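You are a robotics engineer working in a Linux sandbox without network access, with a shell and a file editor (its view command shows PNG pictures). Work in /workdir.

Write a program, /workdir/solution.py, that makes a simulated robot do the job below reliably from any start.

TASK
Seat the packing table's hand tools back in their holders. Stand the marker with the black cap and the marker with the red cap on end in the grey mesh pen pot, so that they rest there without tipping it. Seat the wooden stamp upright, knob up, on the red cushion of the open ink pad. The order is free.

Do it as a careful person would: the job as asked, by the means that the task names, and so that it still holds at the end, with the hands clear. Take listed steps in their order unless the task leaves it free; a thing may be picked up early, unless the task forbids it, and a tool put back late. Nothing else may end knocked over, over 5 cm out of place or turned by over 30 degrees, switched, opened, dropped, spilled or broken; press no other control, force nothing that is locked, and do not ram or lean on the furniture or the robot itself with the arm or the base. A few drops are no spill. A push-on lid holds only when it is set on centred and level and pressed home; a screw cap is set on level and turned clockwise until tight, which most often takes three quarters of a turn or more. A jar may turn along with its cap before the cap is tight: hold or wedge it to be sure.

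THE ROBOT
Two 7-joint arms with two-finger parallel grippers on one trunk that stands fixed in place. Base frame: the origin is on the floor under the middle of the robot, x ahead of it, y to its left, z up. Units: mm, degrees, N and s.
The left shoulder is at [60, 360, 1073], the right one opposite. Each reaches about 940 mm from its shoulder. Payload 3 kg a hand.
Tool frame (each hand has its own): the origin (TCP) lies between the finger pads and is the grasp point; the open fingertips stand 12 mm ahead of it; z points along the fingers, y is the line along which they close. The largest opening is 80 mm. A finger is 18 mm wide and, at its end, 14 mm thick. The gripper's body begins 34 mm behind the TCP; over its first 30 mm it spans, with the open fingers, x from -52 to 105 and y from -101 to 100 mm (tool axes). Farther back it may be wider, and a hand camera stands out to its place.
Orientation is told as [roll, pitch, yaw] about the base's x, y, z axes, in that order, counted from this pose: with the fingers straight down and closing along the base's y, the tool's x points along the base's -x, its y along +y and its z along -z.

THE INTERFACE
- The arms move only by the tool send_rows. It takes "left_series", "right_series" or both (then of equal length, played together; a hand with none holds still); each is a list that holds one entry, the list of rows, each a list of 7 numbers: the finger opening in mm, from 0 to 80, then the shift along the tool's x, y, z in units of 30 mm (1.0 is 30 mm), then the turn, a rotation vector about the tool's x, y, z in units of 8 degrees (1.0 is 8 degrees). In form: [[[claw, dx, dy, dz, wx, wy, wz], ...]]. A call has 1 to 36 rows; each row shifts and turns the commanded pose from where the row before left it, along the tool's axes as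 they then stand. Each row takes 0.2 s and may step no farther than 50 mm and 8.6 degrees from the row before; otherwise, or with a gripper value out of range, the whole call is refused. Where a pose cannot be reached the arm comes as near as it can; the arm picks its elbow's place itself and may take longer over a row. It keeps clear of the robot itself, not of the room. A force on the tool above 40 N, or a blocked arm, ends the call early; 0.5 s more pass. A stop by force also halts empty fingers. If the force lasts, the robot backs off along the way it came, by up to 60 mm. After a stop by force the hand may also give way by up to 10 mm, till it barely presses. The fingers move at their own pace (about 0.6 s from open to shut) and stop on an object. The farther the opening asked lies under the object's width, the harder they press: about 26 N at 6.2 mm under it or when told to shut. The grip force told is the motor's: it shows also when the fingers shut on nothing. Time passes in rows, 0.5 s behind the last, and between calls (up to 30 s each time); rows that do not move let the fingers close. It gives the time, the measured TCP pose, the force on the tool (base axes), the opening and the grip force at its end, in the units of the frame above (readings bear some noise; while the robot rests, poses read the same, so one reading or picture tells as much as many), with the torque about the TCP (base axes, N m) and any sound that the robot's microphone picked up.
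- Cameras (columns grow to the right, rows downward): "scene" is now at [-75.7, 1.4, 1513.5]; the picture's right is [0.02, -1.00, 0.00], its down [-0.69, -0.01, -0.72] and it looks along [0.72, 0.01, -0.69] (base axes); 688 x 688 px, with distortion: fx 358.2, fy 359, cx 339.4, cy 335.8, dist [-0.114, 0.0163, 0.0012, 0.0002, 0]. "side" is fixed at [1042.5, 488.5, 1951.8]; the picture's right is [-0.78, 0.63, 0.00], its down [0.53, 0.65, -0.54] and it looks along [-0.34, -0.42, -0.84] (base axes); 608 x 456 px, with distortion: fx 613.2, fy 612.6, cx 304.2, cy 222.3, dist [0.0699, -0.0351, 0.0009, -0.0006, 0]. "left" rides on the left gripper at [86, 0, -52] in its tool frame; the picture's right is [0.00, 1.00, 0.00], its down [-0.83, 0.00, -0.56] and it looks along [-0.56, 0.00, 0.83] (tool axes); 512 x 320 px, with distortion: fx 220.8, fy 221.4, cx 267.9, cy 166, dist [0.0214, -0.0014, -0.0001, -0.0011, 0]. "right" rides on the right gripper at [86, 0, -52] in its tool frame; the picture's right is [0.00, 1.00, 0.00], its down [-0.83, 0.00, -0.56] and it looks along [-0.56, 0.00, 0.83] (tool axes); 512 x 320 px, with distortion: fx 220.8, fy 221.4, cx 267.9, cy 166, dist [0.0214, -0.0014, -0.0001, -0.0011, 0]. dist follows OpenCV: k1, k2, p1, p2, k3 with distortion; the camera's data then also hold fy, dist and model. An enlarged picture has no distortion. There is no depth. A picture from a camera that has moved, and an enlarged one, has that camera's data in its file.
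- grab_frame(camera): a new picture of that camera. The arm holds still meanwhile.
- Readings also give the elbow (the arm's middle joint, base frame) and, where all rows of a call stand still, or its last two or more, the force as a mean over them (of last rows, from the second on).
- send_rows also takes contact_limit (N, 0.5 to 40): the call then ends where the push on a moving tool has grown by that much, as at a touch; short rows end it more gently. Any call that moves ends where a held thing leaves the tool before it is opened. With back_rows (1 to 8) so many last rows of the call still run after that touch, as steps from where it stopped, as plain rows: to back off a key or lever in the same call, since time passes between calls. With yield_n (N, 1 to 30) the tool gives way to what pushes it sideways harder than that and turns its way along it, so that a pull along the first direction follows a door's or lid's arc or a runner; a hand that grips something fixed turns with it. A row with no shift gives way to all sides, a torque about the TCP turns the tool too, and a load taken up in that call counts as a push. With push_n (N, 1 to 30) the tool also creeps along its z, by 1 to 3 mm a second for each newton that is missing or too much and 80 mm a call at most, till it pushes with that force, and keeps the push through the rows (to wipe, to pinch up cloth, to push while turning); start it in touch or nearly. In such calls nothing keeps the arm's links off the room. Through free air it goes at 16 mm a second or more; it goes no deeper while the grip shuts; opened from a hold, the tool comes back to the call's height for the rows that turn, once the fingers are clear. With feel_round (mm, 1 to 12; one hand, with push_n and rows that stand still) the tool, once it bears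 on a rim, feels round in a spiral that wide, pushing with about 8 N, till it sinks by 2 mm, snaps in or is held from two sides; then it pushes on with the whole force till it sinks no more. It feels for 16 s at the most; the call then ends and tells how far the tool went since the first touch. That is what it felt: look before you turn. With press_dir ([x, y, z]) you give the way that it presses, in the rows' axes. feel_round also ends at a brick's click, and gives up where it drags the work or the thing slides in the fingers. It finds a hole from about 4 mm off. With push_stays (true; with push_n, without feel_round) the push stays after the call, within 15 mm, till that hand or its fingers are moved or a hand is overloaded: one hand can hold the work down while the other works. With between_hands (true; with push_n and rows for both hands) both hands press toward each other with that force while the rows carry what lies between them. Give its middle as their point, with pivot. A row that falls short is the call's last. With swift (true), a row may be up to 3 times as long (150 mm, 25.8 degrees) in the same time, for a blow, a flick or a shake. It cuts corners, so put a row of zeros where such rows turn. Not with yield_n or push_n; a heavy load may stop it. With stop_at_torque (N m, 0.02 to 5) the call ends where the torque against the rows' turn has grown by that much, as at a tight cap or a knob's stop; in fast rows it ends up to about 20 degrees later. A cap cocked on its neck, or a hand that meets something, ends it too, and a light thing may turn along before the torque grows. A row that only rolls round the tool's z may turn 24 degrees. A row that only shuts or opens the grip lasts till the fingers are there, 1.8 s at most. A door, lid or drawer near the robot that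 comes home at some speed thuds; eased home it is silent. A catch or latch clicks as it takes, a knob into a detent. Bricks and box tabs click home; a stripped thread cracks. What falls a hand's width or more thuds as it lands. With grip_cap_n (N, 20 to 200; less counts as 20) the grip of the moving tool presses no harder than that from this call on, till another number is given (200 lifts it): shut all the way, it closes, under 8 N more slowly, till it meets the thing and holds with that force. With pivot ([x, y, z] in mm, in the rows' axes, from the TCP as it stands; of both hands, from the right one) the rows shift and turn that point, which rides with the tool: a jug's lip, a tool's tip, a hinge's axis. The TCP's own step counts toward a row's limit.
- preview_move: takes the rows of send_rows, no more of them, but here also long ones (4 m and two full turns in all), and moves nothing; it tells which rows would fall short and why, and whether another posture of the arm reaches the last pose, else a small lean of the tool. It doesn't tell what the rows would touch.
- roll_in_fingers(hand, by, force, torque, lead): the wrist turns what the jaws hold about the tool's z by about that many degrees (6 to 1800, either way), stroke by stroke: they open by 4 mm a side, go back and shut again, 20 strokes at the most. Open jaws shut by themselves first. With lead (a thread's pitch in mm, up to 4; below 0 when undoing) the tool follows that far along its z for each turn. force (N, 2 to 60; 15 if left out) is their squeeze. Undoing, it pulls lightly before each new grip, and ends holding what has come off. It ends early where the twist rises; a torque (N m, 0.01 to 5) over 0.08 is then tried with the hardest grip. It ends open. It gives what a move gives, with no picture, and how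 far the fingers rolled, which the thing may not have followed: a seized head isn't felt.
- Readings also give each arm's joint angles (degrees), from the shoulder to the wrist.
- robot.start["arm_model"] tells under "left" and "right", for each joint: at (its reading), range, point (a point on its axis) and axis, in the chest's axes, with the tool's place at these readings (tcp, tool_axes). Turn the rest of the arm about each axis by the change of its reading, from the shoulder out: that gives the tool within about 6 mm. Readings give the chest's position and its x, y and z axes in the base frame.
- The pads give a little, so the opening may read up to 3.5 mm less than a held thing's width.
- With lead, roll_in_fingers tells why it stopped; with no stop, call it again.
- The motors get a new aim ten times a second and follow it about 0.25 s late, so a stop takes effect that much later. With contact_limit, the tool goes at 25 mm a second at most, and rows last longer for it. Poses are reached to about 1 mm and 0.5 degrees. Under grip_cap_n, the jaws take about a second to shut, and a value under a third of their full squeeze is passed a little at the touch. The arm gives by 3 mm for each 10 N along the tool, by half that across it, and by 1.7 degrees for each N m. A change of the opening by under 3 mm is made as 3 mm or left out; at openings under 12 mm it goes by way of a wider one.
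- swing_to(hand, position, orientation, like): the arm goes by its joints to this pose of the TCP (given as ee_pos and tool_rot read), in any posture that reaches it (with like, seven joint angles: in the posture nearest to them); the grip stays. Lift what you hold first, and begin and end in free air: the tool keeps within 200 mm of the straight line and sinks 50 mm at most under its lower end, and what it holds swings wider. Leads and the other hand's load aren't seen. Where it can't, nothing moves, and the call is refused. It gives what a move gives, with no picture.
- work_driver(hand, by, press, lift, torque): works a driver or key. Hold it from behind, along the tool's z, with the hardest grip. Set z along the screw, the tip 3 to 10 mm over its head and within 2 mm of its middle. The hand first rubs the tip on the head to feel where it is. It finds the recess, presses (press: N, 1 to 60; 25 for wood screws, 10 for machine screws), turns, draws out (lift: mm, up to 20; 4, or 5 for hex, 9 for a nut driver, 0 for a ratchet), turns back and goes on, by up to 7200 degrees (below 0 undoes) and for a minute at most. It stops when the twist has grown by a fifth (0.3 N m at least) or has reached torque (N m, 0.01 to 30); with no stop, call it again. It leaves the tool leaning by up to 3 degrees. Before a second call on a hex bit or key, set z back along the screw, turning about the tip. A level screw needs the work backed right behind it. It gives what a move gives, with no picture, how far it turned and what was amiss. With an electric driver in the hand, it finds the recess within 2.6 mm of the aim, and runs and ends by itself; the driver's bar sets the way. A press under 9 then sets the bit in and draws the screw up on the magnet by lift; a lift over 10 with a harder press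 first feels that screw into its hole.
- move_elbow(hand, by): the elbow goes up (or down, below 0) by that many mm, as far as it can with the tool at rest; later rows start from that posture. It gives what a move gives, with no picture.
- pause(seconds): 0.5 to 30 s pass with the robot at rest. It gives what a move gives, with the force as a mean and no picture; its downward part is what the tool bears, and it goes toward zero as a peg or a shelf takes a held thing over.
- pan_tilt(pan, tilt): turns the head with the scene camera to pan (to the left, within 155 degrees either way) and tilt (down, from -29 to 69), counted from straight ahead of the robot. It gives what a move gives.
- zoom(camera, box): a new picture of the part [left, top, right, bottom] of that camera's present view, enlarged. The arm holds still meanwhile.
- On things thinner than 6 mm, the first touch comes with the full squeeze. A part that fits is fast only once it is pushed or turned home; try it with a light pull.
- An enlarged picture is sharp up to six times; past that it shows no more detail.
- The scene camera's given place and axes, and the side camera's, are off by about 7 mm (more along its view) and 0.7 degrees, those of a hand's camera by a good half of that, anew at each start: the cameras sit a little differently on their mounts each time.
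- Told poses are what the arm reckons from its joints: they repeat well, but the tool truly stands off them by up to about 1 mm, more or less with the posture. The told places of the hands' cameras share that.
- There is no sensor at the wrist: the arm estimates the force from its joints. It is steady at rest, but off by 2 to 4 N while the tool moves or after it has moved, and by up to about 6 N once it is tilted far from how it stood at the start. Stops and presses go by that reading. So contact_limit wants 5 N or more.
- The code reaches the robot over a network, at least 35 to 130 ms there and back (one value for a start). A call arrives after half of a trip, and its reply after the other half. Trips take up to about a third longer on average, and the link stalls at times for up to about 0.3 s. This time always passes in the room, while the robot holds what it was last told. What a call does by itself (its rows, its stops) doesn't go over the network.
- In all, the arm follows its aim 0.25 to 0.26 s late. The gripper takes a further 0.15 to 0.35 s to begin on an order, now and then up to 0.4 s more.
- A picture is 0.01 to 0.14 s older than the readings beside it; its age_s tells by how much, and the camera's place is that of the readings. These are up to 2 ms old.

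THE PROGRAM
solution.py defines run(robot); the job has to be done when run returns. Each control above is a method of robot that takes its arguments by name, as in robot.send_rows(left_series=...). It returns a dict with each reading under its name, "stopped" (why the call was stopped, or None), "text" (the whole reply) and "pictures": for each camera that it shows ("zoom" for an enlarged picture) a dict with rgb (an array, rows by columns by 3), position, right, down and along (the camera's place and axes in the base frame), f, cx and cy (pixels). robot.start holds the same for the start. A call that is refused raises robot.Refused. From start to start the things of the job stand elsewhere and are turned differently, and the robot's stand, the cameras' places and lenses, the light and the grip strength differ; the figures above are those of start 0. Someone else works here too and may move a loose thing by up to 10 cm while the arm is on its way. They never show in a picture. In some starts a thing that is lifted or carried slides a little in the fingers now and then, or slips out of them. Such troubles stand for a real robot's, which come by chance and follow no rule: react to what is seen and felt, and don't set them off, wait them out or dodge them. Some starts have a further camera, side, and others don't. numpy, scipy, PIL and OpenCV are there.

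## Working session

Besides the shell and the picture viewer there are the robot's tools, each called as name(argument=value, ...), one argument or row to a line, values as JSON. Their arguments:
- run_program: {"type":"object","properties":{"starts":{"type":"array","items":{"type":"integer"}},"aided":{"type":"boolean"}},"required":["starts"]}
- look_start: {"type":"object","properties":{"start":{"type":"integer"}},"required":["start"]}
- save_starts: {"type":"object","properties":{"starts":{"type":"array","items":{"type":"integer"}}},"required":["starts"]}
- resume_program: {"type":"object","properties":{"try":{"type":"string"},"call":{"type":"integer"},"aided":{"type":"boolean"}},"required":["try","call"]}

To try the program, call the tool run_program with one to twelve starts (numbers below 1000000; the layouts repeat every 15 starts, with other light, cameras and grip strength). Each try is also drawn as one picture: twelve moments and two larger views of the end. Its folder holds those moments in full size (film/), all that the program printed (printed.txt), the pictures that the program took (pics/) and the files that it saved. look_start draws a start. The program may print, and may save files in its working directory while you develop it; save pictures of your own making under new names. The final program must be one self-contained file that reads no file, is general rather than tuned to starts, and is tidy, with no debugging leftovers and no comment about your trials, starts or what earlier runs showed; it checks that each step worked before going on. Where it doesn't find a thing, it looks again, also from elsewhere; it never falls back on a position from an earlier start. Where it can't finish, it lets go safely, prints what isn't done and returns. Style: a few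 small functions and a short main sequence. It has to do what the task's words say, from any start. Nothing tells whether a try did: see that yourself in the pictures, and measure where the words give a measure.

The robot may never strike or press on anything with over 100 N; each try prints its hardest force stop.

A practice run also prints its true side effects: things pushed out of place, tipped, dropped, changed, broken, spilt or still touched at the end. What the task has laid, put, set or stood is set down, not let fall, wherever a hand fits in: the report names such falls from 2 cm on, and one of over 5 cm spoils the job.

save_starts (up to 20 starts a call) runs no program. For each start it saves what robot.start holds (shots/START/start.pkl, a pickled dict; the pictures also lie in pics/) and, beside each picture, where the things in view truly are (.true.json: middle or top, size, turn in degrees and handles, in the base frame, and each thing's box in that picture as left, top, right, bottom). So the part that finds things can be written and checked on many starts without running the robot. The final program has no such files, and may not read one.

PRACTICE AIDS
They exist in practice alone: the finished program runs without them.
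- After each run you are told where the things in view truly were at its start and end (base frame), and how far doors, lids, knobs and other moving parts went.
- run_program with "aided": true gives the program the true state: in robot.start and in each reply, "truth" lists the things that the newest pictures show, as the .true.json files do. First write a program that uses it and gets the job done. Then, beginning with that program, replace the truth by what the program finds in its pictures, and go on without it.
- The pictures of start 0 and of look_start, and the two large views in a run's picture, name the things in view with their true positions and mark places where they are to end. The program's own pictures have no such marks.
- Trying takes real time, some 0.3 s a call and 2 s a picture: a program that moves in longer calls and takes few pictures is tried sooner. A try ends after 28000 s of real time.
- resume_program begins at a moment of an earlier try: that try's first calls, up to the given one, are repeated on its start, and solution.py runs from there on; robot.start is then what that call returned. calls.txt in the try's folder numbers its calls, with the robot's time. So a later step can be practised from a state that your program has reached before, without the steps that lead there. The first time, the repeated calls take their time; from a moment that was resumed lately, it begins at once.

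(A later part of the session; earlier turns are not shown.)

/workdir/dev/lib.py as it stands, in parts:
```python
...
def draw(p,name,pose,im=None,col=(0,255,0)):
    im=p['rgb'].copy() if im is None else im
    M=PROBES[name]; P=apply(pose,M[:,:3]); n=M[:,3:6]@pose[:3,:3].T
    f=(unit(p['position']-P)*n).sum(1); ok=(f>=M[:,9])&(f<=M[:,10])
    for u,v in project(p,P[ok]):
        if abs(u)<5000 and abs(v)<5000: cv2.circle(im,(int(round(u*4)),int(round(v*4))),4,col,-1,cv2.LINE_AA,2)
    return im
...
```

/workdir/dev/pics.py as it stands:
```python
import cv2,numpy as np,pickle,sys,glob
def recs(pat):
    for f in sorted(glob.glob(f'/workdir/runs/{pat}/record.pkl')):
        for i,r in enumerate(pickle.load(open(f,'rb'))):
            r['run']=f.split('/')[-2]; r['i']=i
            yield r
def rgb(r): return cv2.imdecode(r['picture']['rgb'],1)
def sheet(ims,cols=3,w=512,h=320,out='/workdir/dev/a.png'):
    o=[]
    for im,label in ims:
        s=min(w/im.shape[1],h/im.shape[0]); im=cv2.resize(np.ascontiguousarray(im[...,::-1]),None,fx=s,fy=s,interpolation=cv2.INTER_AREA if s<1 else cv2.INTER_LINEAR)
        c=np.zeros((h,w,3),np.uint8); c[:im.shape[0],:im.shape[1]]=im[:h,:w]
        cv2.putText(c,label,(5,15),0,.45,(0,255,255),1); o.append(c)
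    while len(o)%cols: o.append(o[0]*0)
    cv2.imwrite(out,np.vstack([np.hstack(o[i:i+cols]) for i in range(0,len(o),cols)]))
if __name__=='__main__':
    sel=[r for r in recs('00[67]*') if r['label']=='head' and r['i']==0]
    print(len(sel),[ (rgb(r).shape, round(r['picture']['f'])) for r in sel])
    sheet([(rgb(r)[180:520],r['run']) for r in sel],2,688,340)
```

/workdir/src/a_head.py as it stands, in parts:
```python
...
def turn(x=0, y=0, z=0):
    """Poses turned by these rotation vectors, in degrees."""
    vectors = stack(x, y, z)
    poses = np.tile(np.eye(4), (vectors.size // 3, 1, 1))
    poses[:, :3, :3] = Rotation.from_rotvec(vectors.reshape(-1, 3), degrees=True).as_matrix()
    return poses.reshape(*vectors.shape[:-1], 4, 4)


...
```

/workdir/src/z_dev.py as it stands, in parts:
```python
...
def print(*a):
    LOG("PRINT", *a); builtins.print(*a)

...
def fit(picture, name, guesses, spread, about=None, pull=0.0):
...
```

```bash
cd /workdir && cut -c1-230 runs/009_start3/log.txt | sed -n 1,175p
```

```text
   send_rows left 1  t 2.0 [506.4, 176.0, 1030.1] [0.0, 0.0, 0.0] w 80.0 [ 16.  -8.   6. 134.   1.  54.  22.]  
   send_rows left 1  t 2.8 [506.3, 176.0, 1030.1] [0.0, 0.0, 0.0] w 80.0 [ 16.  -8.   6. 134.   1.  54.  22.]  
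   swing_to left 0  t 5.6 [429.9, 470.4, 1130.1] [-0.1, -12.1, -39.8] w 80.0 [-13. -35.  -7. 145.   7.  64. -62.]  
    fit #0 left f=221 fingers HELD 0.95 [ 430.  474. 1131.] slant 12 err 
   send_rows right 1  t 7.0 [619.5, -290.6, 1080.7] [0.2, 0.1, -0.3] w 80.0 [  5.   2.   2. 114.   0.  64.   7.]  
   send_rows right 1  t 7.8 [619.5, -290.6, 1080.7] [0.2, 0.1, -0.3] w 80.0 [  5.   2.   2. 114.   0.  64.   7.]  
   swing_to right 0  t 10.3 [430.1, -469.9, 1129.8] [0.0, -11.9, 39.9] w 80.0 [-14. -35.  -6. 145.   8.  64. -62.]  
    fit #1 right f=221 fingers HELD 0.93 [ 430. -470. 1128.] slant 12 err 
    fit #3 scene f=634 carton 0.45 [ 853. -330.  760.] slant 0 err 
    fit #4 scene f=1656 carton 0.34 [ 853. -331.  760.] slant 0 err 
    fit #3 scene f=634 carton 0.45 [ 853. -330.  760.] slant 0 err 
    fit #5 scene f=1656 carton 0.34 [ 853. -331.  760.] slant 0 err 
    fit #7 left f=285 carton 0.28 [1059. -378.  760.] slant 0 err 
    fit #8 left f=787 carton 0.29 [1081. -308.  760.] slant 0 err 
    fit #7 left f=285 carton 0.28 [1059. -378.  760.] slant 0 err 
    fit #9 left f=787 carton 0.28 [1081. -310.  760.] slant 0 err 
    fit #11 right f=237 carton 0.48 [ 869. -334.  760.] slant 0 err 
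    fit #12 right f=439 carton 0.46 [ 869. -332.  760.] slant 0 err 
    fit #11 right f=237 carton 0.48 [ 869. -334.  760.] slant 0 err 
    fit #13 right f=439 carton 0.46 [ 869. -332.  760.] slant 0 err 
    fit #3 scene f=634 pad 0.85 [667. 220. 774.] slant 0 err [-8. -5.  0.]
    fit #14 scene f=2767 pad 0.83 [664. 219. 774.] slant 0 err [-11.  -6.   0.]
    fit #3 scene f=634 pot 0.74 [658. -21. 809.] slant 0 err 
    fit #15 scene f=2681 pot 0.63 [658. -21. 809.] slant 0 err 
    fit #3 scene f=634 stamp 0.55 [ 782. -437.  798.] slant 0 err [-20.   5.  -0.]
    fit #16 scene f=3042 stamp 0.43 [ 782. -437.  798.] slant 0 err [-20.   5.  -0.]
    fit #3 scene f=634 stamp 0.55 [ 782. -437.  798.] slant 0 err [-20.   5.  -0.]
    fit #17 scene f=3042 stamp 0.44 [ 782. -437.  798.] slant 0 err [-20.   5.  -0.]
    fit #7 left f=285 stamp 0.46 [ 596. -308.  782.] slant 72 err [-206.  134.  -16.]
    fit #18 left f=1177 stamp 0.33 [ 599. -322.  782.] slant 72 err [-203.  120.  -16.]
    fit #7 left f=285 stamp 0.46 [ 596. -308.  782.] slant 72 err [-206.  134.  -16.]
    fit #19 left f=1177 stamp 0.34 [ 599. -323.  782.] slant 72 err [-203.  119.  -16.]
    fit #11 right f=237 stamp 0.53 [ 805. -441.  798.] slant 0 err [ 3.  1. -0.]
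    fit #20 right f=725 stamp 0.55 [ 805. -442.  798.] slant 0 err [ 3.  0. -0.]
    fit #3 scene f=634 red marker 0.70 [ 605. -291.  769.] slant 90 err [-10.   2.   0.]
    fit #21 scene f=2711 red marker 0.70 [ 604. -292.  769.] slant 90 err [-11.   1.   0.]
    fit #3 scene f=634 black marker 0.69 [645.  75. 769.] slant 90 err [-9. -3.  0.]
    fit #22 scene f=2719 black marker 0.76 [645.  74. 769.] slant 90 err [-9. -4.  0.]
SURVEY {'carton': ([869.0, -332.0, 760.0], 0), 'pad': ([664.0, 219.0, 760.0], 0), 'pot': ([658.0, -21.0, 809.0], 0), 'stamp': ([805.0, -442.0, 798.0], 0), 'red marker': ([604.0, -292.0, 769.0], 90), 'black marker': ([645.0, 74.0, 
    fit #25 left f=864 pad 0.90 [674. 228. 774.] slant 0 err [-1.  3.  0.]
    fit #26 right f=1011 pot 0.70 [673. -14. 809.] slant 0 err 
    fit #27 right f=857 stamp 0.54 [ 805. -442.  798.] slant 0 err [ 3. -0. -0.]
    fit #28 right f=766 red marker 0.76 [ 620. -292.  769.] slant 90 err [5. 1. 0.]
    fit #29 left f=971 black marker 0.73 [653.  84. 769.] slant 90 err [-1.  6.  0.]
    fit #33 scene f=1686 carton 0.44 [ 861. -328.  760.] slant 0 err 
    fit #32 scene f=640 carton 0.48 [ 864. -332.  760.] slant 0 err 
    fit #34 scene f=1681 carton 0.44 [ 861. -328.  760.] slant 0 err 
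    fit #37 left f=698 carton 0.20 [ 971. -350.  760.] slant 0 err 
    fit #36 left f=285 carton 0.28 [1060. -375.  760.] slant 0 err 
    fit #38 left f=786 carton 0.27 [1082. -277.  760.] slant 0 err 
    fit #41 right f=440 carton 0.48 [ 869. -332.  760.] slant 0 err 
    fit #42 scene f=2786 pad 0.73 [675. 228. 774.] slant 0 err [0. 3. 0.]
    fit #43 scene f=2701 pot 0.65 [667. -16. 809.] slant 0 err 
    fit #44 scene f=3105 stamp 0.46 [ 793. -437.  798.] slant 0 err [-9.  5. -0.]
    fit #32 scene f=640 stamp 0.55 [ 793. -437.  798.] slant 0 err [-9.  5. -0.]
    fit #45 scene f=3085 stamp 0.45 [ 793. -438.  798.] slant 0 err [-9.  4. -0.]
    fit #46 left f=1403 stamp 0.23 [ 903. -376.  782.] slant 72 err [101.  66. -16.]
    fit #36 left f=285 stamp 0.47 [ 597. -307.  782.] slant 72 err [-205.  135.  -16.]
    fit #47 left f=1177 stamp 0.33 [ 599. -321.  782.] slant 72 err [-203.  121.  -16.]
    fit #48 right f=726 stamp 0.56 [ 805. -442.  798.] slant 0 err [ 3.  0. -0.]
    fit #49 scene f=2735 red marker 0.81 [ 611. -289.  769.] slant 90 err [-4.  4.  0.]
    fit #50 scene f=2740 black marker 0.75 [653.  83. 769.] slant 90 err [-1.  5.  0.]
SURVEY {'carton': ([869.0, -332.0, 760.0], 0), 'pad': ([675.0, 228.0, 760.0], 0), 'pot': ([667.0, -16.0, 809.0], 0), 'stamp': ([805.0, -442.0, 798.0], 0), 'red marker': ([611.0, -289.0, 769.0], 90), 'black marker': ([653.0, 83.0, 
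PRINT STEP black marker left final [700.  98. 775.  -6.  19.  18.] [ 668.  -14.  880.  -52.   30. -120.]
   send_rows left 18  t 73.5 [698.1, 96.8, 899.9] [0.1, 19.9, 18.2] w 38.2 [ 9. 47. 14. 73.  2. 77. 38.]  
    fit #51 left f=221 pad 0.87 [676. 224. 774.] slant 0 err [ 1. -1.  0.]
    fit #51 left f=221 pot 0.62 [667. -16. 809.] slant 0 err [-0.  2.  0.]
    fit #51 left f=221 black marker 0.69 [654.  81. 769.] slant 90 err [0. 3. 0.]
   send_rows left 1  t 76.6 [700.2, 96.5, 899.5] [0.1, 19.8, 18.2] w 38.2 [ 9. 47. 14. 72.  2. 77. 38.]  
   send_rows left 6 8 t 80.6 [700.9, 95.6, 815.5] [-0.3, 20.0, 18.6] w 38.2 [ 9. 55. 16. 72. -0. 70. 38.]  
    fit #52 left f=221 black marker 0.63 [655.  80. 769.] slant 90 err [1. 2. 0.]
   send_rows left 1  t 82.3 [701.6, 95.5, 814.9] [0.4, 20.4, 17.8] w 38.2 [ 9. 56. 15. 70. -1. 71. 38.]  
   send_rows left 3 8 t 84.5 [701.7, 95.5, 775.6] [0.2, 19.9, 17.8] w 38.2 [10. 60. 15. 70. -1. 68. 37.]  
   send_rows left 1  t 85.7 [701.7, 95.6, 775.6] [-0.3, 20.1, 17.6] w 19.6 [ 9. 60. 15. 70. -1. 68. 37.]  
   send_rows left 33  t 92.9 [649.5, 43.4, 1007.3] [0.1, -23.7, -119.5] w 19.6 [-20.  38.  54.  94.  -7.  63. -89.]  
    fit #53 left f=221 black marker HELD 0.41 [658.  58. 962.] slant 33 err [ -6. -14.  -5.]
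    fit #54 left f=221 pot 0.47 [669. -20. 809.] slant 0 err [ 2. -2.  0.]
   send_rows left 8  t 97.0 [687.9, -10.2, 987.2] [3.3, -56.9, -123.2] w 19.3 [ -18.   63.   60.   74.    7.   70. -100.]  
    fit #55 left f=221 black marker HELD 0.45 [685. -19. 939.] slant 2 err [ -6. -13.   3.]
   send_rows left 6  t 99.5 [686.9, -12.8, 986.5] [4.5, -54.5, -123.7] w 19.3 [ -18.   61.   59.   76.    6.   68. -100.]  
   send_rows left 1  t 100.4 [685.9, -11.4, 986.3] [3.7, -54.8, -123.0] w 19.3 [ -18.   61.   59.   76.    6.   68. -100.]  
   send_rows left 9 6 t 101.8 [686.1, -12.1, 975.7] [3.7, -54.7, -123.1] w 19.3 [ -18.   62.   59.   76.    6.   67. -100.] stopped in row 2 (left hand): the force on the tool changed by as much as was asked; the c 
   send_rows left 1  t 102.6 [686.1, -12.1, 975.7] [3.7, -54.8, -123.0] w 19.3 [ -18.   62.   59.   76.    6.   67. -100.]  
PRINT Setting the black marker down anew: the left hand was stopped on its way down
   send_rows left 8  t 104.8 [664.5, 44.3, 1008.1] [1.4, -21.9, -121.5] w 19.3 [-18.  39.  52.  90.  -8.  64. -91.]  
    fit #56 left f=221 black marker HELD 0.47 [676.  61. 964.] slant 33 err [ -6. -12.  -5.]
    fit #57 left f=221 pot 0.26 [554. -33. 809.] slant 0 err [-113.  -15.    0.]
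   send_rows left 1  t 107.4 [664.5, 43.9, 1007.9] [1.4, -22.0, -121.5] w 19.3 [-18.  39.  52.  90.  -8.  64. -91.]  
PRINT Setting the black marker down anew: the pot is out of sight
   send_rows left 2  t 108.4 [665.5, 44.0, 1007.5] [1.1, -21.5, -121.4] w 19.3 [-17.  39.  51.  90.  -9.  64. -90.]  
    fit #58 left f=221 black marker HELD 0.47 [678.  60. 964.] slant 33 err [ -5. -13.  -5.]
    fit #59 left f=221 pot 0.26 [675. -20. 809.] slant 0 err [ 8. -2.  0.]
   send_rows left 1  t 111.0 [665.4, 43.9, 1007.7] [1.1, -21.5, -121.4] w 19.3 [-17.  39.  51.  90.  -9.  64. -90.]  
PRINT Setting the black marker down anew: the pot is out of sight
   send_rows left 19  t 115.4 [652.2, -141.2, 866.5] [-0.1, 35.8, -152.0] w 19.3 [ 34.  54.  19.  72. -60.  60. -74.]  
   send_rows left 1  t 116.3 [651.8, -141.6, 866.0] [-0.1, 35.6, -152.1] w 19.3 [ 34.  54.  19.  72. -60.  60. -74.]  
   send_rows left 8 6 t 120.7 [652.8, -141.7, 778.3] [0.1, 36.0, -151.9] w 19.3 [ 36.  64.  16.  67. -63.  55. -70.] stopped in row 8 (left hand): the force on the tool changed by as much as was asked; the c 
   send_rows left 1  t 121.9 [652.8, -141.7, 778.3] [0.1, 36.0, -151.9] w 38.4 [ 36.  64.  16.  67. -63.  55. -70.]  
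   send_rows left 8  t 124.2 [652.4, -140.9, 1029.3] [0.1, 35.9, -151.9] w 38.4 [ 34.  42.  21.  70. -53.  70. -84.]  
   send_rows left 1  t 126.1 [652.4, -142.1, 1030.3] [0.2, 35.9, -151.9] w 79.8 [ 34.  42.  21.  70. -53.  70. -84.]  
   swing_to left 0  t 129.2 [429.5, 469.9, 1129.9] [0.1, -12.2, -40.2] w 79.8 [-13. -35.  -7. 145.   7.  64. -62.]  
    fit #62 scene f=1686 carton 0.44 [ 861. -328.  760.] slant 0 err 
    fit #61 scene f=640 carton 0.50 [ 864. -332.  760.] slant 0 err 
    fit #63 scene f=1681 carton 0.45 [ 861. -328.  760.] slant 0 err 
    fit #66 left f=697 carton 0.20 [ 970. -360.  760.] slant 0 err 
    fit #65 left f=285 carton 0.27 [1063. -388.  760.] slant 0 err 
    fit #67 left f=794 carton 0.27 [1082. -294.  760.] slant 0 err 
    fit #70 right f=440 carton 0.44 [ 869. -332.  760.] slant 0 err 
    fit #69 right f=237 carton 0.51 [ 867. -334.  760.] slant 0 err 
    fit #71 right f=438 carton 0.45 [ 870. -332.  760.] slant 0 err 
    fit #72 scene f=2808 pad 0.72 [675. 228. 774.] slant 0 err [0. 3. 0.]
    fit #73 scene f=2727 pot 0.62 [667. -16. 809.] slant 0 err 
    fit #74 scene f=3105 stamp 0.45 [ 792. -437.  798.] slant 0 err [-10.   5.  -0.]
    fit #61 scene f=640 stamp 0.56 [ 793. -437.  798.] slant 0 err [-9.  5. -0.]
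    fit #75 scene f=3085 stamp 0.46 [ 793. -438.  798.] slant 0 err [-9.  4. -0.]
    fit #76 left f=1403 stamp 0.21 [ 903. -370.  798.] slant 0 err [101.  72.  -0.]
    fit #65 left f=285 stamp 0.46 [ 596. -306.  782.] slant 72 err [-206.  136.  -16.]
    fit #77 left f=1176 stamp 0.33 [ 599. -322.  782.] slant 72 err [-203.  120.  -16.]
    fit #78 right f=726 stamp 0.54 [ 805. -442.  798.] slant 0 err [ 3.  0. -0.]
    fit #79 scene f=2745 red marker 0.81 [ 611. -289.  769.] slant 90 err [-4.  4.  0.]
    fit #80 scene f=2861 black marker 0.72 [ 694. -114.  772.] slant 90 err [-5.  2.  3.]
SURVEY {'carton': ([861.0, -328.0, 760.0], 0), 'pad': ([675.0, 228.0, 760.0], 0), 'pot': ([667.0, -16.0, 809.0], 0), 'stamp': ([805.0, -442.0, 798.0], 0), 'red marker': ([611.0, -289.0, 769.0], 90), 'black marker': ([694.0, -114.0
PRINT STEP stamp right final [ 805. -442.  825.   23.  -39.   31.] [674. 228. 839.   5. -45.   6.]
   send_rows right 13  t 155.7 [721.2, -492.0, 917.9] [-0.4, -45.0, 31.5] w 52.0 [  -7.   26.   -8.  112.   82.   33. -114.]  
    fit #81 right f=221 stamp 0.46 [ 803. -443.  798.] slant 0 err [ 1. -1. -0.]
   send_rows right 3  t 158.1 [802.2, -444.1, 917.7] [0.4, -45.2, 28.2] w 52.0 [  -2.   36.   -6.   98.   78.   28. -101.]  
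   send_rows right 4 8 t 160.9 [802.3, -443.4, 864.1] [-0.2, -45.0, 28.6] w 52.0 [  -4.   42.   -4.   95.   84.   26. -108.]  
    fit #82 right f=221 stamp 0.35 [ 804. -441.  798.] slant 0 err [ 2.  1. -0.]
   send_rows right 1  t 162.9 [803.8, -441.7, 864.1] [0.1, -44.5, 31.2] w 52.0 [  -4.   42.   -4.   94.   81.   28. -107.]  
   send_rows right 3 8 t 165.1 [804.1, -442.1, 824.7] [0.3, -45.3, 31.0] w 52.0 [  -6.   47.   -2.   92.   85.   28. -113.]  
   send_rows right 1  t 166.5 [804.0, -441.9, 824.8] [0.2, -45.3, 31.1] w 28.3 [  -6.   47.   -2.   92.   85.   28. -113.]  
   send_rows right 31  t 169.3 [803.1, -441.1, 950.0] [0.2, -45.4, 30.8] w 0.0 [ 38.  53. -62.  98. 104.  60. -98.] stopped in row 5 (right hand): the held thing left the tool; the commanded pose is now the 
   send_rows right 1  t 170.1 [803.3, -441.4, 950.3] [0.2, -45.5, 30.9] w 0.0 [ 38.  53. -62.  98. 105.  60. -98.]  
PRINT Looking again: the stamp slipped out
   send_rows right 3  t 171.5 [802.7, -440.8, 1029.3] [0.2, -45.5, 30.9] w 0.0 [ 42.  48. -68.  97.  97.  62. -92.]  
   send_rows right 1  t 173.1 [803.0, -440.8, 1029.6] [0.2, -45.5, 30.9] w 80.0 [ 41.  48. -68.  97.  97.  62. -92.]  
   swing_to right 0  t 176.2 [429.9, -470.0, 1130.0] [-0.1, -12.0, 40.0] w 80.0 [-14. -35.  -6. 145.   8.  64. -62.]  
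    fit #85 scene f=1678 carton 0.46 [ 861. -328.  760.] slant 0 err 
    fit #84 scene f=640 carton 0.50 [ 864. -332.  760.] slant 0 err 
    fit #86 scene f=1681 carton 0.46 [ 861. -328.  760.] slant 0 err 
    fit #89 left f=693 carton 0.20 [ 968. -364.  760.] slant 0 err 
    fit #88 left f=285 carton 0.28 [1062. -381.  760.] slant 0 err 
    fit #90 left f=789 carton 0.29 [1081. -308.  760.] slant 0 err 
    fit #93 right f=437 carton 0.45 [ 869. -334.  760.] slant 0 err 
    fit #92 right f=237 carton 0.47 [ 867. -336.  760.] slant 0 err 
    fit #94 right f=438 carton 0.46 [ 869. -332.  760.] slant 0 err 
    fit #95 scene f=2808 pad 0.72 [675. 228. 774.] slant 0 err [0. 3. 0.]
    fit #96 scene f=2719 pot 0.63 [667. -16. 809.] slant 0 err 
    fit #97 scene f=3105 stamp 0.57 [ 731. -344.  775.] slant 89 err [-3.  2. -1.]
    fit #98 scene f=2745 red marker 0.80 [ 611. -289.  769.] slant 90 err [-4.  4.  0.]
    fit #99 scene f=2853 black marker 0.73 [ 694. -114.  772.] slant 90 err [-5.  2.  3.]
SURVEY {'carton': ([861.0, -328.0, 760.0], 0), 'pad': ([675.0, 228.0, 760.0], 0), 'pot': ([667.0, -16.0, 809.0], 0), 'stamp': ([731.0, -344.0, 775.0], 89), 'red marker': ([611.0, -289.0, 769.0], 90), 'black marker': ([694.0, -114.
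PRINT STEP stamp right final [ 710. -327.  776.  -29.  -36.  141.] [675. 228. 839.  35. -28.  52.]
   send_rows right 26  t 196.7 [652.1, -280.2, 873.0] [-0.3, 46.0, 141.2] w 52.0 [ -8.  24.  21. 125. -95.  40. -50.]  
    fit #100 right f=221 stamp 0.66 [ 735. -346.  775.] slant 89 err [ 1. -0. -1.]
    fit #100 right f=221 red marker 0.46 [ 617. -292.  769.] slant 90 err [2. 1. 0.]
   send_rows right 3  t 199.7 [713.1, -330.7, 871.8] [0.0, 45.6, 141.8] w 52.0 [-11.  30.  18. 115. -96.  36. -57.]  
   send_rows right 4 8 t 202.6 [714.0, -329.2, 816.5] [0.6, 46.1, 142.2] w 52.0 [  -9.   37.   16.  112. -102.   37.  -51.]  
    fit #101 right f=221 stamp 0.63 [ 735. -347.  775.] slant 89 err [ 1. -1. -1.]
   send_rows right 1  t 204.5 [713.9, -330.7, 815.5] [-0.4, 46.2, 141.4] w 52.0 [  -9.   37.   16.  112. -103.   37.  -49.]  
   send_rows right 3 8 t 206.7 [713.5, -330.5, 775.9] [0.0, 45.8, 141.7] w 52.0 [  -8.   42.   15.  109. -106.   38.  -46.]  
   send_rows right 1  t 208.4 [713.6, -330.2, 776.0] [0.0, 45.8, 141.3] w 28.5 [  -8.   42.   15.  109. -106.   38.  -46.]  
   send_rows right 32  t 215.6 [671.3, 154.3, 893.6] [-0.5, -45.2, 52.3] w 28.3 [  9.  56.  32.  86. -66.   4.  32.]  
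    fit #102 right f=221 stamp HELD 0.56 [674. 156. 864.] slant 2 err [ 1.  1. -2.]
    fit #103 right f=221 pad 0.66 [676. 224. 774.] slant 0 err [ 1. -1.  0.]
   send_rows right 1  t 218.1 [671.3, 154.5, 893.5] [-0.4, -45.1, 52.2] w 28.3 [  9.  56.  32.  86. -66.   4.  31.]  
PRINT Setting the stamp down anew: the pad has been moved
   send_rows right 3  t 219.3 [665.7, 146.9, 886.3] [1.3, -45.9, 44.8] w 28.3 [ 18.  52.  19.  87. -72.  -2.  51.]  
    fit #104 right f=221 stamp HELD 0.52 [669. 150. 857.] slant 1 err [ 2.  1. -1.]
    fit #105 right f=221 pad 0.63 [675. 225. 774.] slant 0 err [ 0. -0.  0.]
   send_rows right 5  t 223.3 [672.8, 221.4, 857.2] [2.0, -44.7, 47.1] w 28.3 [ 19.  66.  29.  71. -63.   8.  34.]  
    fit #106 right f=221 stamp HELD 0.55 [675. 224. 828.] slant 1 err [ 2.  1. -2.]
   send_rows right 2  t 226.0 [672.6, 221.7, 856.8] [1.4, -45.1, 46.6] w 28.3 [ 21.  65.  27.  71. -64.   7.  37.]  
   send_rows right 1  t 226.8 [674.4, 222.6, 856.5] [1.0, -44.7, 46.8] w 28.3 [ 21.  66.  27.  70. -63.   8.  36.]  
   send_rows right 3 6 t 228.6 [673.3, 223.0, 840.0] [1.5, -45.0, 46.5] w 28.3 [ 22.  68.  26.  69. -64.   7.  37.] stopped in row 3 (right hand): the force on the tool changed by as much as was asked; the  
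```

View /workdir/runs/009_start3/film.png

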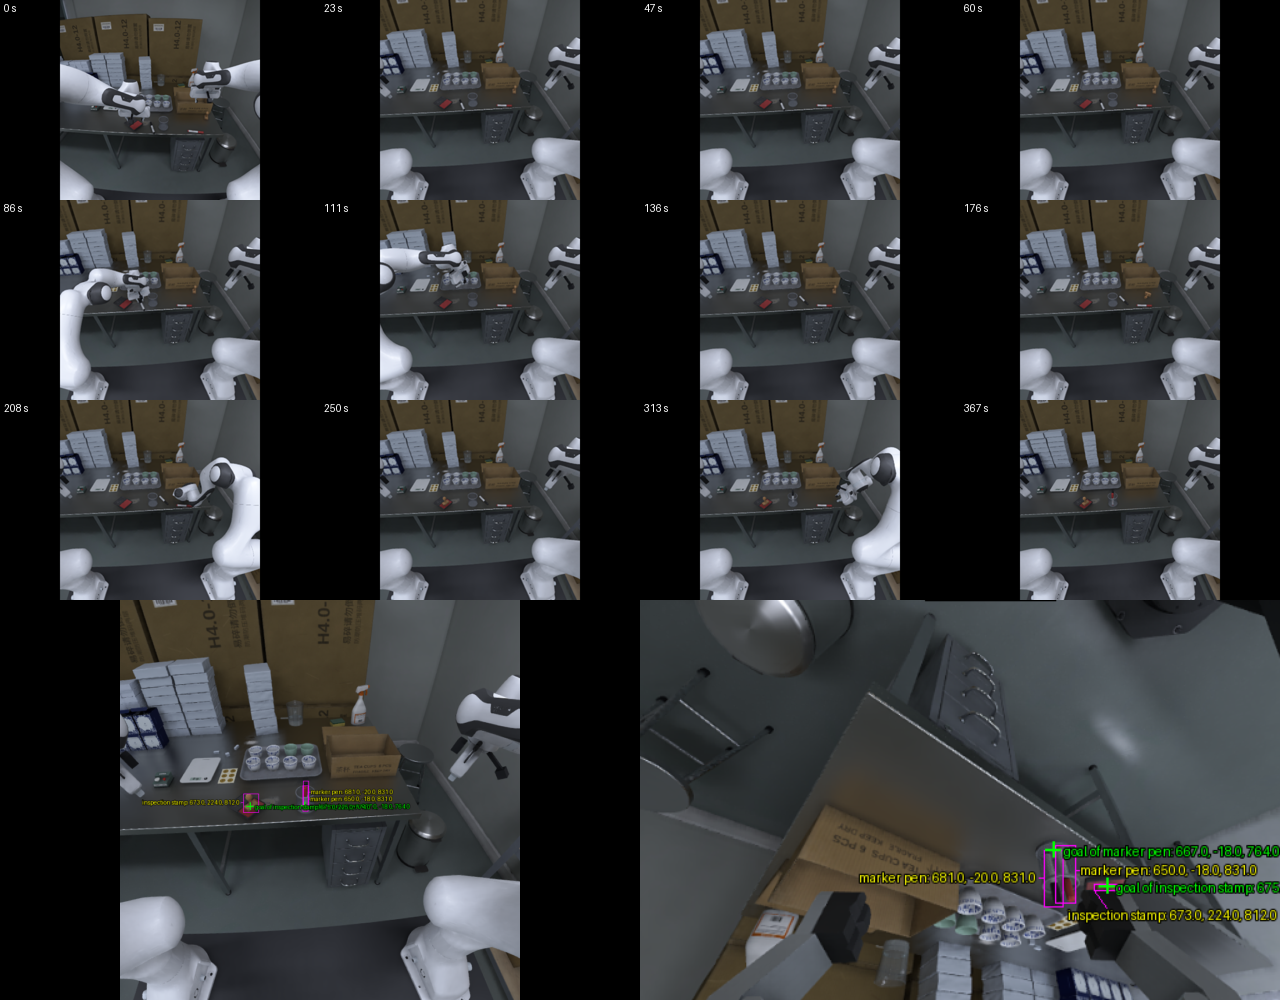

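```bash
cd /workdir/dev && cat > v.py <<'E'
from lib import *
def load(run):
    R=pickle.load(open(f'/workdir/runs/{run}/rec.pkl','rb'))
    return R
def pc(r):
    p=dict(r['picture']); p['rgb']=cv2.imdecode(p['rgb'],1); p['log']=np.log(p['rgb'].astype(np.float32)+12); return p
def show(r,label=''):
    p=pc(r); im=p['rgb'].copy()
    for f in r['fits']:
        draw(p,f['name'],f['pose'],im); label+=f" {f['name'][:5]} {f['score']:.2f}"
    return im,label
if __name__=='__main__':
    ims=[]
    for a in sys.argv[1:]:
        run,ids=a.split(':'); R=load(run)
        for i in eval('['+ids+']'): ims.append(show(R[i],f'{run[4:]} #{i}'))
    sheet(ims,3,600,375)
E
python v.py 009_start3:53,54,55,57,59,81,82,102,103,44,48,47; python - <<'E'
import pickle
R=pickle.load(open('/workdir/runs/009_start3/rec.pkl','rb'))
for i in (53,55,56): print([t for t in R[i]['truth'] if t['name']=='marker pen'])
E
```

```text
[{'name': 'marker pen', 'centre': [664.0, 72.0, 967.0], 'size': [135.0, 20.0, 18.0], 'yaw': -118.0, 'tilt': 44, 'foot_top_z': [914.0, 1021.0]}, {'name': 'marker pen', 'centre': [615.0, -293.0, 769.0], 'size': [135.0, 20.0, 18.0], 'yaw': -98.0, 'tilt': 0, 'foot_top_z': [760.0, 778.0]}]
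[{'name': 'marker pen', 'centre': [691.0, -6.0, 936.0], 'size': [135.0, 20.0, 18.0], 'yaw': -123.0, 'tilt': 77, 'foot_top_z': [868.0, 1004.0]}, {'name': 'marker pen', 'centre': [615.0, -293.0, 769.0], 'size': [135.0, 20.0, 18.0], 'yaw': -98.0, 'tilt': 0, 'foot_top_z': [760.0, 778.0]}]
[{'name': 'marker pen', 'centre': [682.0, 73.0, 969.0], 'size': [135.0, 20.0, 18.0], 'yaw': -121.0, 'tilt': 42, 'foot_top_z': [918.0, 1021.0]}, {'name': 'marker pen', 'centre': [615.0, -293.0, 769.0], 'size': [135.0, 20.0, 18.0], 'yaw': -98.0, 'tilt': 0, 'foot_top_z': [760.0, 778.0]}]
```

View /workdir/dev/a.png

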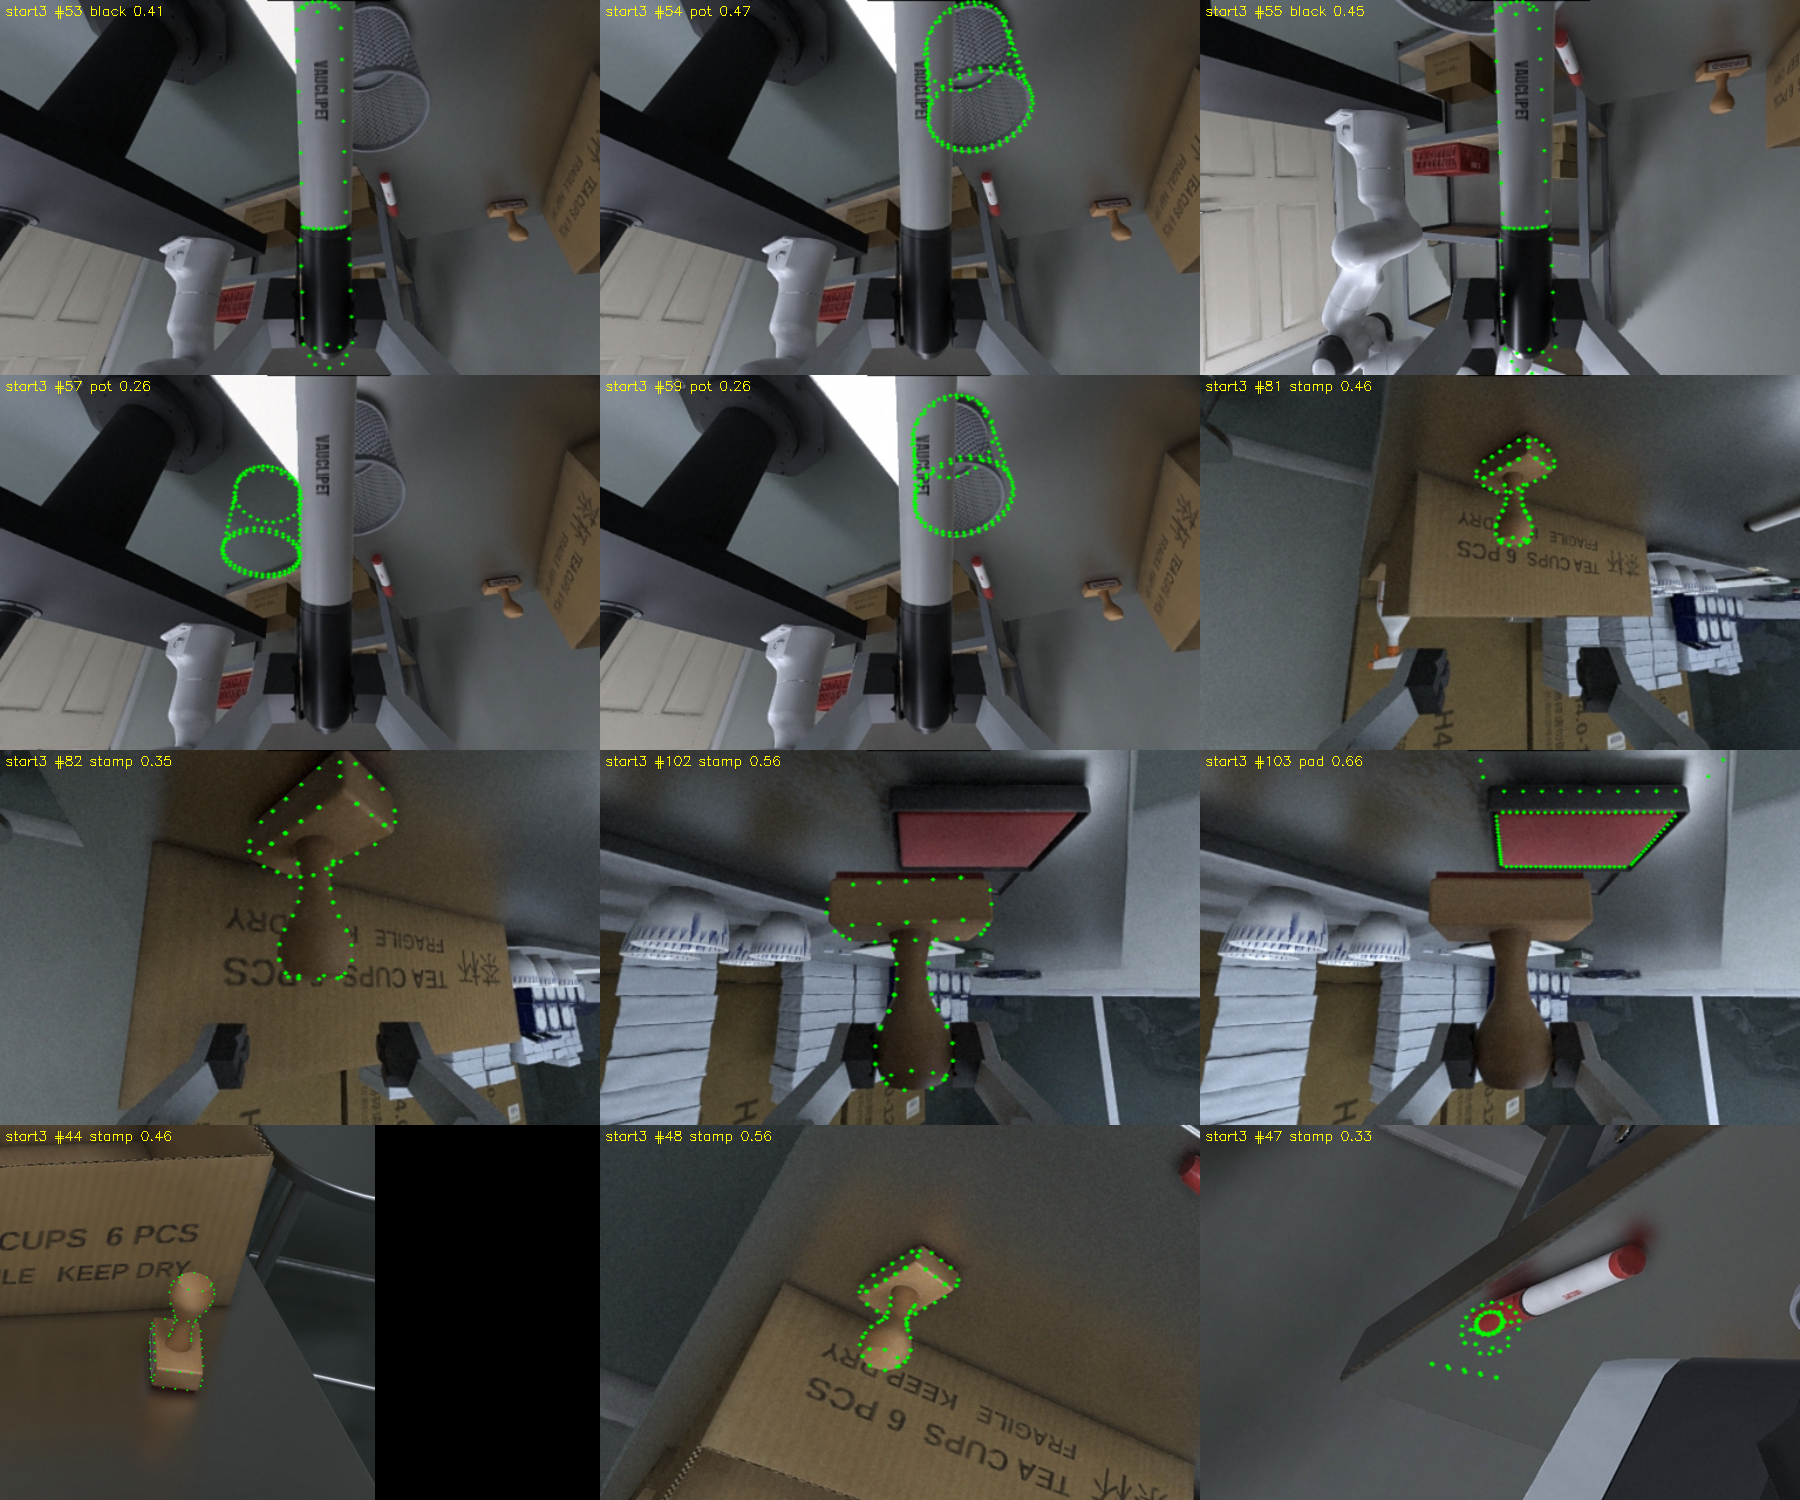

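```bash
cd /workdir/dev && cat > t10.py <<'E'
from v import *
R=load('009_start3')
for i in (53,55):
    r=R[i]; p=pc(r); f=r['fits'][0]; A=f['about']; g=f['guess']
    print('moves',(np.linalg.inv(A)@f['pose']@np.linalg.inv(g)@A)[:3,3], np.degrees(Rotation.from_matrix((np.linalg.inv(A)@f['pose']@np.linalg.inv(g)@A)[:3,:3]).as_rotvec()))
    for sw in range(-20,21,4):
        g2=A@turn(y=sw)@np.linalg.inv(A)@g
        s,pose=fit(p,f['name'],g2,(3,2,20,4,0,0),A@turn(y=sw),0.0)
        m=np.linalg.inv(A@turn(y=sw))@pose@np.linalg.inv(g2)@A@turn(y=sw)
        print(sw,round(s,2),m[:3,3],np.degrees(Rotation.from_matrix(m[:3,:3]).as_rotvec()),pose[:3,3])
E
python t10.py; python - <<'E'
import sys; sys.path.insert(0,'/workdir/dev')
from v import *
R=load('009_start3'); r=R[53]; p=pc(r); f=r['fits'][0]
a=draw(p,f['name'],f['guess']); b=draw(p,f['name'],f['pose'])
sheet([(a[:,200:380],'guess'),(b[:,200:380],'fit'),(p['rgb'][:,200:380],'')],3,540,960)
E
```

```text
moves [3.  2.  3.2] [ -1.8 -13.5   0. ]
-20 0.4 [-3.   0.2  3.3] [-1. -0.  0.] [657.9  59.8 963.1]
-16 0.45 [-0.2 -0.3  2.4] [-0.4  0.  -0. ] [658.2  60.5 962.6]
-12 0.42 [2.9 2.  2.1] [-1.9 -0.  -0. ] [659.3  60.2 962.4]
-8 0.37 [3.  2.  1.8] [-2. -0.  0.] [660.6  62.7 963.8]
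-4 0.38 [1.8 1.8 0.2] [-1.1  0.   0. ] [663.3  66.5 965.4]
0 0.37 [ 2.5  1.7 -0.6] [-1.3 -0.   0. ] [664.4  68.9 966.6]
4 0.36 [-0.9  0.6 -3.6] [-0.1  0.   0. ] [667.6  75.  969.9]
8 0.38 [-3.  -0.2 -7.2] [ 1.2 -0.  -0. ] [671.1  80.3 972.4]
12 0.31 [ 0.5 -2.  19.8] [ 2.1  0.  -0. ] [658.9  60.9 986.9]
16 0.38 [ 3.   1.8 19.9] [-0.3 -0.   0. ] [660.4  59.8 986.5]
20 0.4 [ 3.   1.8 20. ] [ 0.2 -0.  -0. ] [661.1  60.6 988.2]
moves [-3.   0.9 -0.2] [-0.6 -1.7 -0. ]
-20 0.42 [2.6 1.5 1.7] [1.6 0.  0. ] [677.2 -37.1 944.9]
-16 0.39 [2.5 2.  1.6] [ 3.2 -0.  -0. ] [680.4 -35.4 943.7]
-12 0.45 [1.8 1.2 1.4] [-1.8  0.   0. ] [678.1 -29.7 942.3]
-8 0.44 [-3.   1.3  1.1] [-1.  0.  0.] [682.8 -23.3 940.6]
-4 0.44 [-1.9  1.4  1.2] [-1.7 -0.   0. ] [683.4 -21.2 940.7]
0 0.45 [-0.4  1.   0. ] [-0.6  0.   0. ] [684.8 -20.  939.4]
4 0.44 [ 3.   0.5 -0.1] [-0.4  0.  -0. ] [684.5 -19.9 939.2]
8 0.43 [ 2.9  0.7 -0.9] [-0.2 -0.   0. ] [686.6 -17.  938.6]
12 0.41 [ 0.6  0.7 -2.9] [ 0.3  0.  -0. ] [690.  -12.  937.5]
16 0.44 [-1.4  0.7 -4.6] [ 0.3  0.  -0. ] [693.   -7.  937.1]
20 0.36 [ 1.1  0.8 -5. ] [0.2 0.  0. ] [693.7  -6.  937.1]
```

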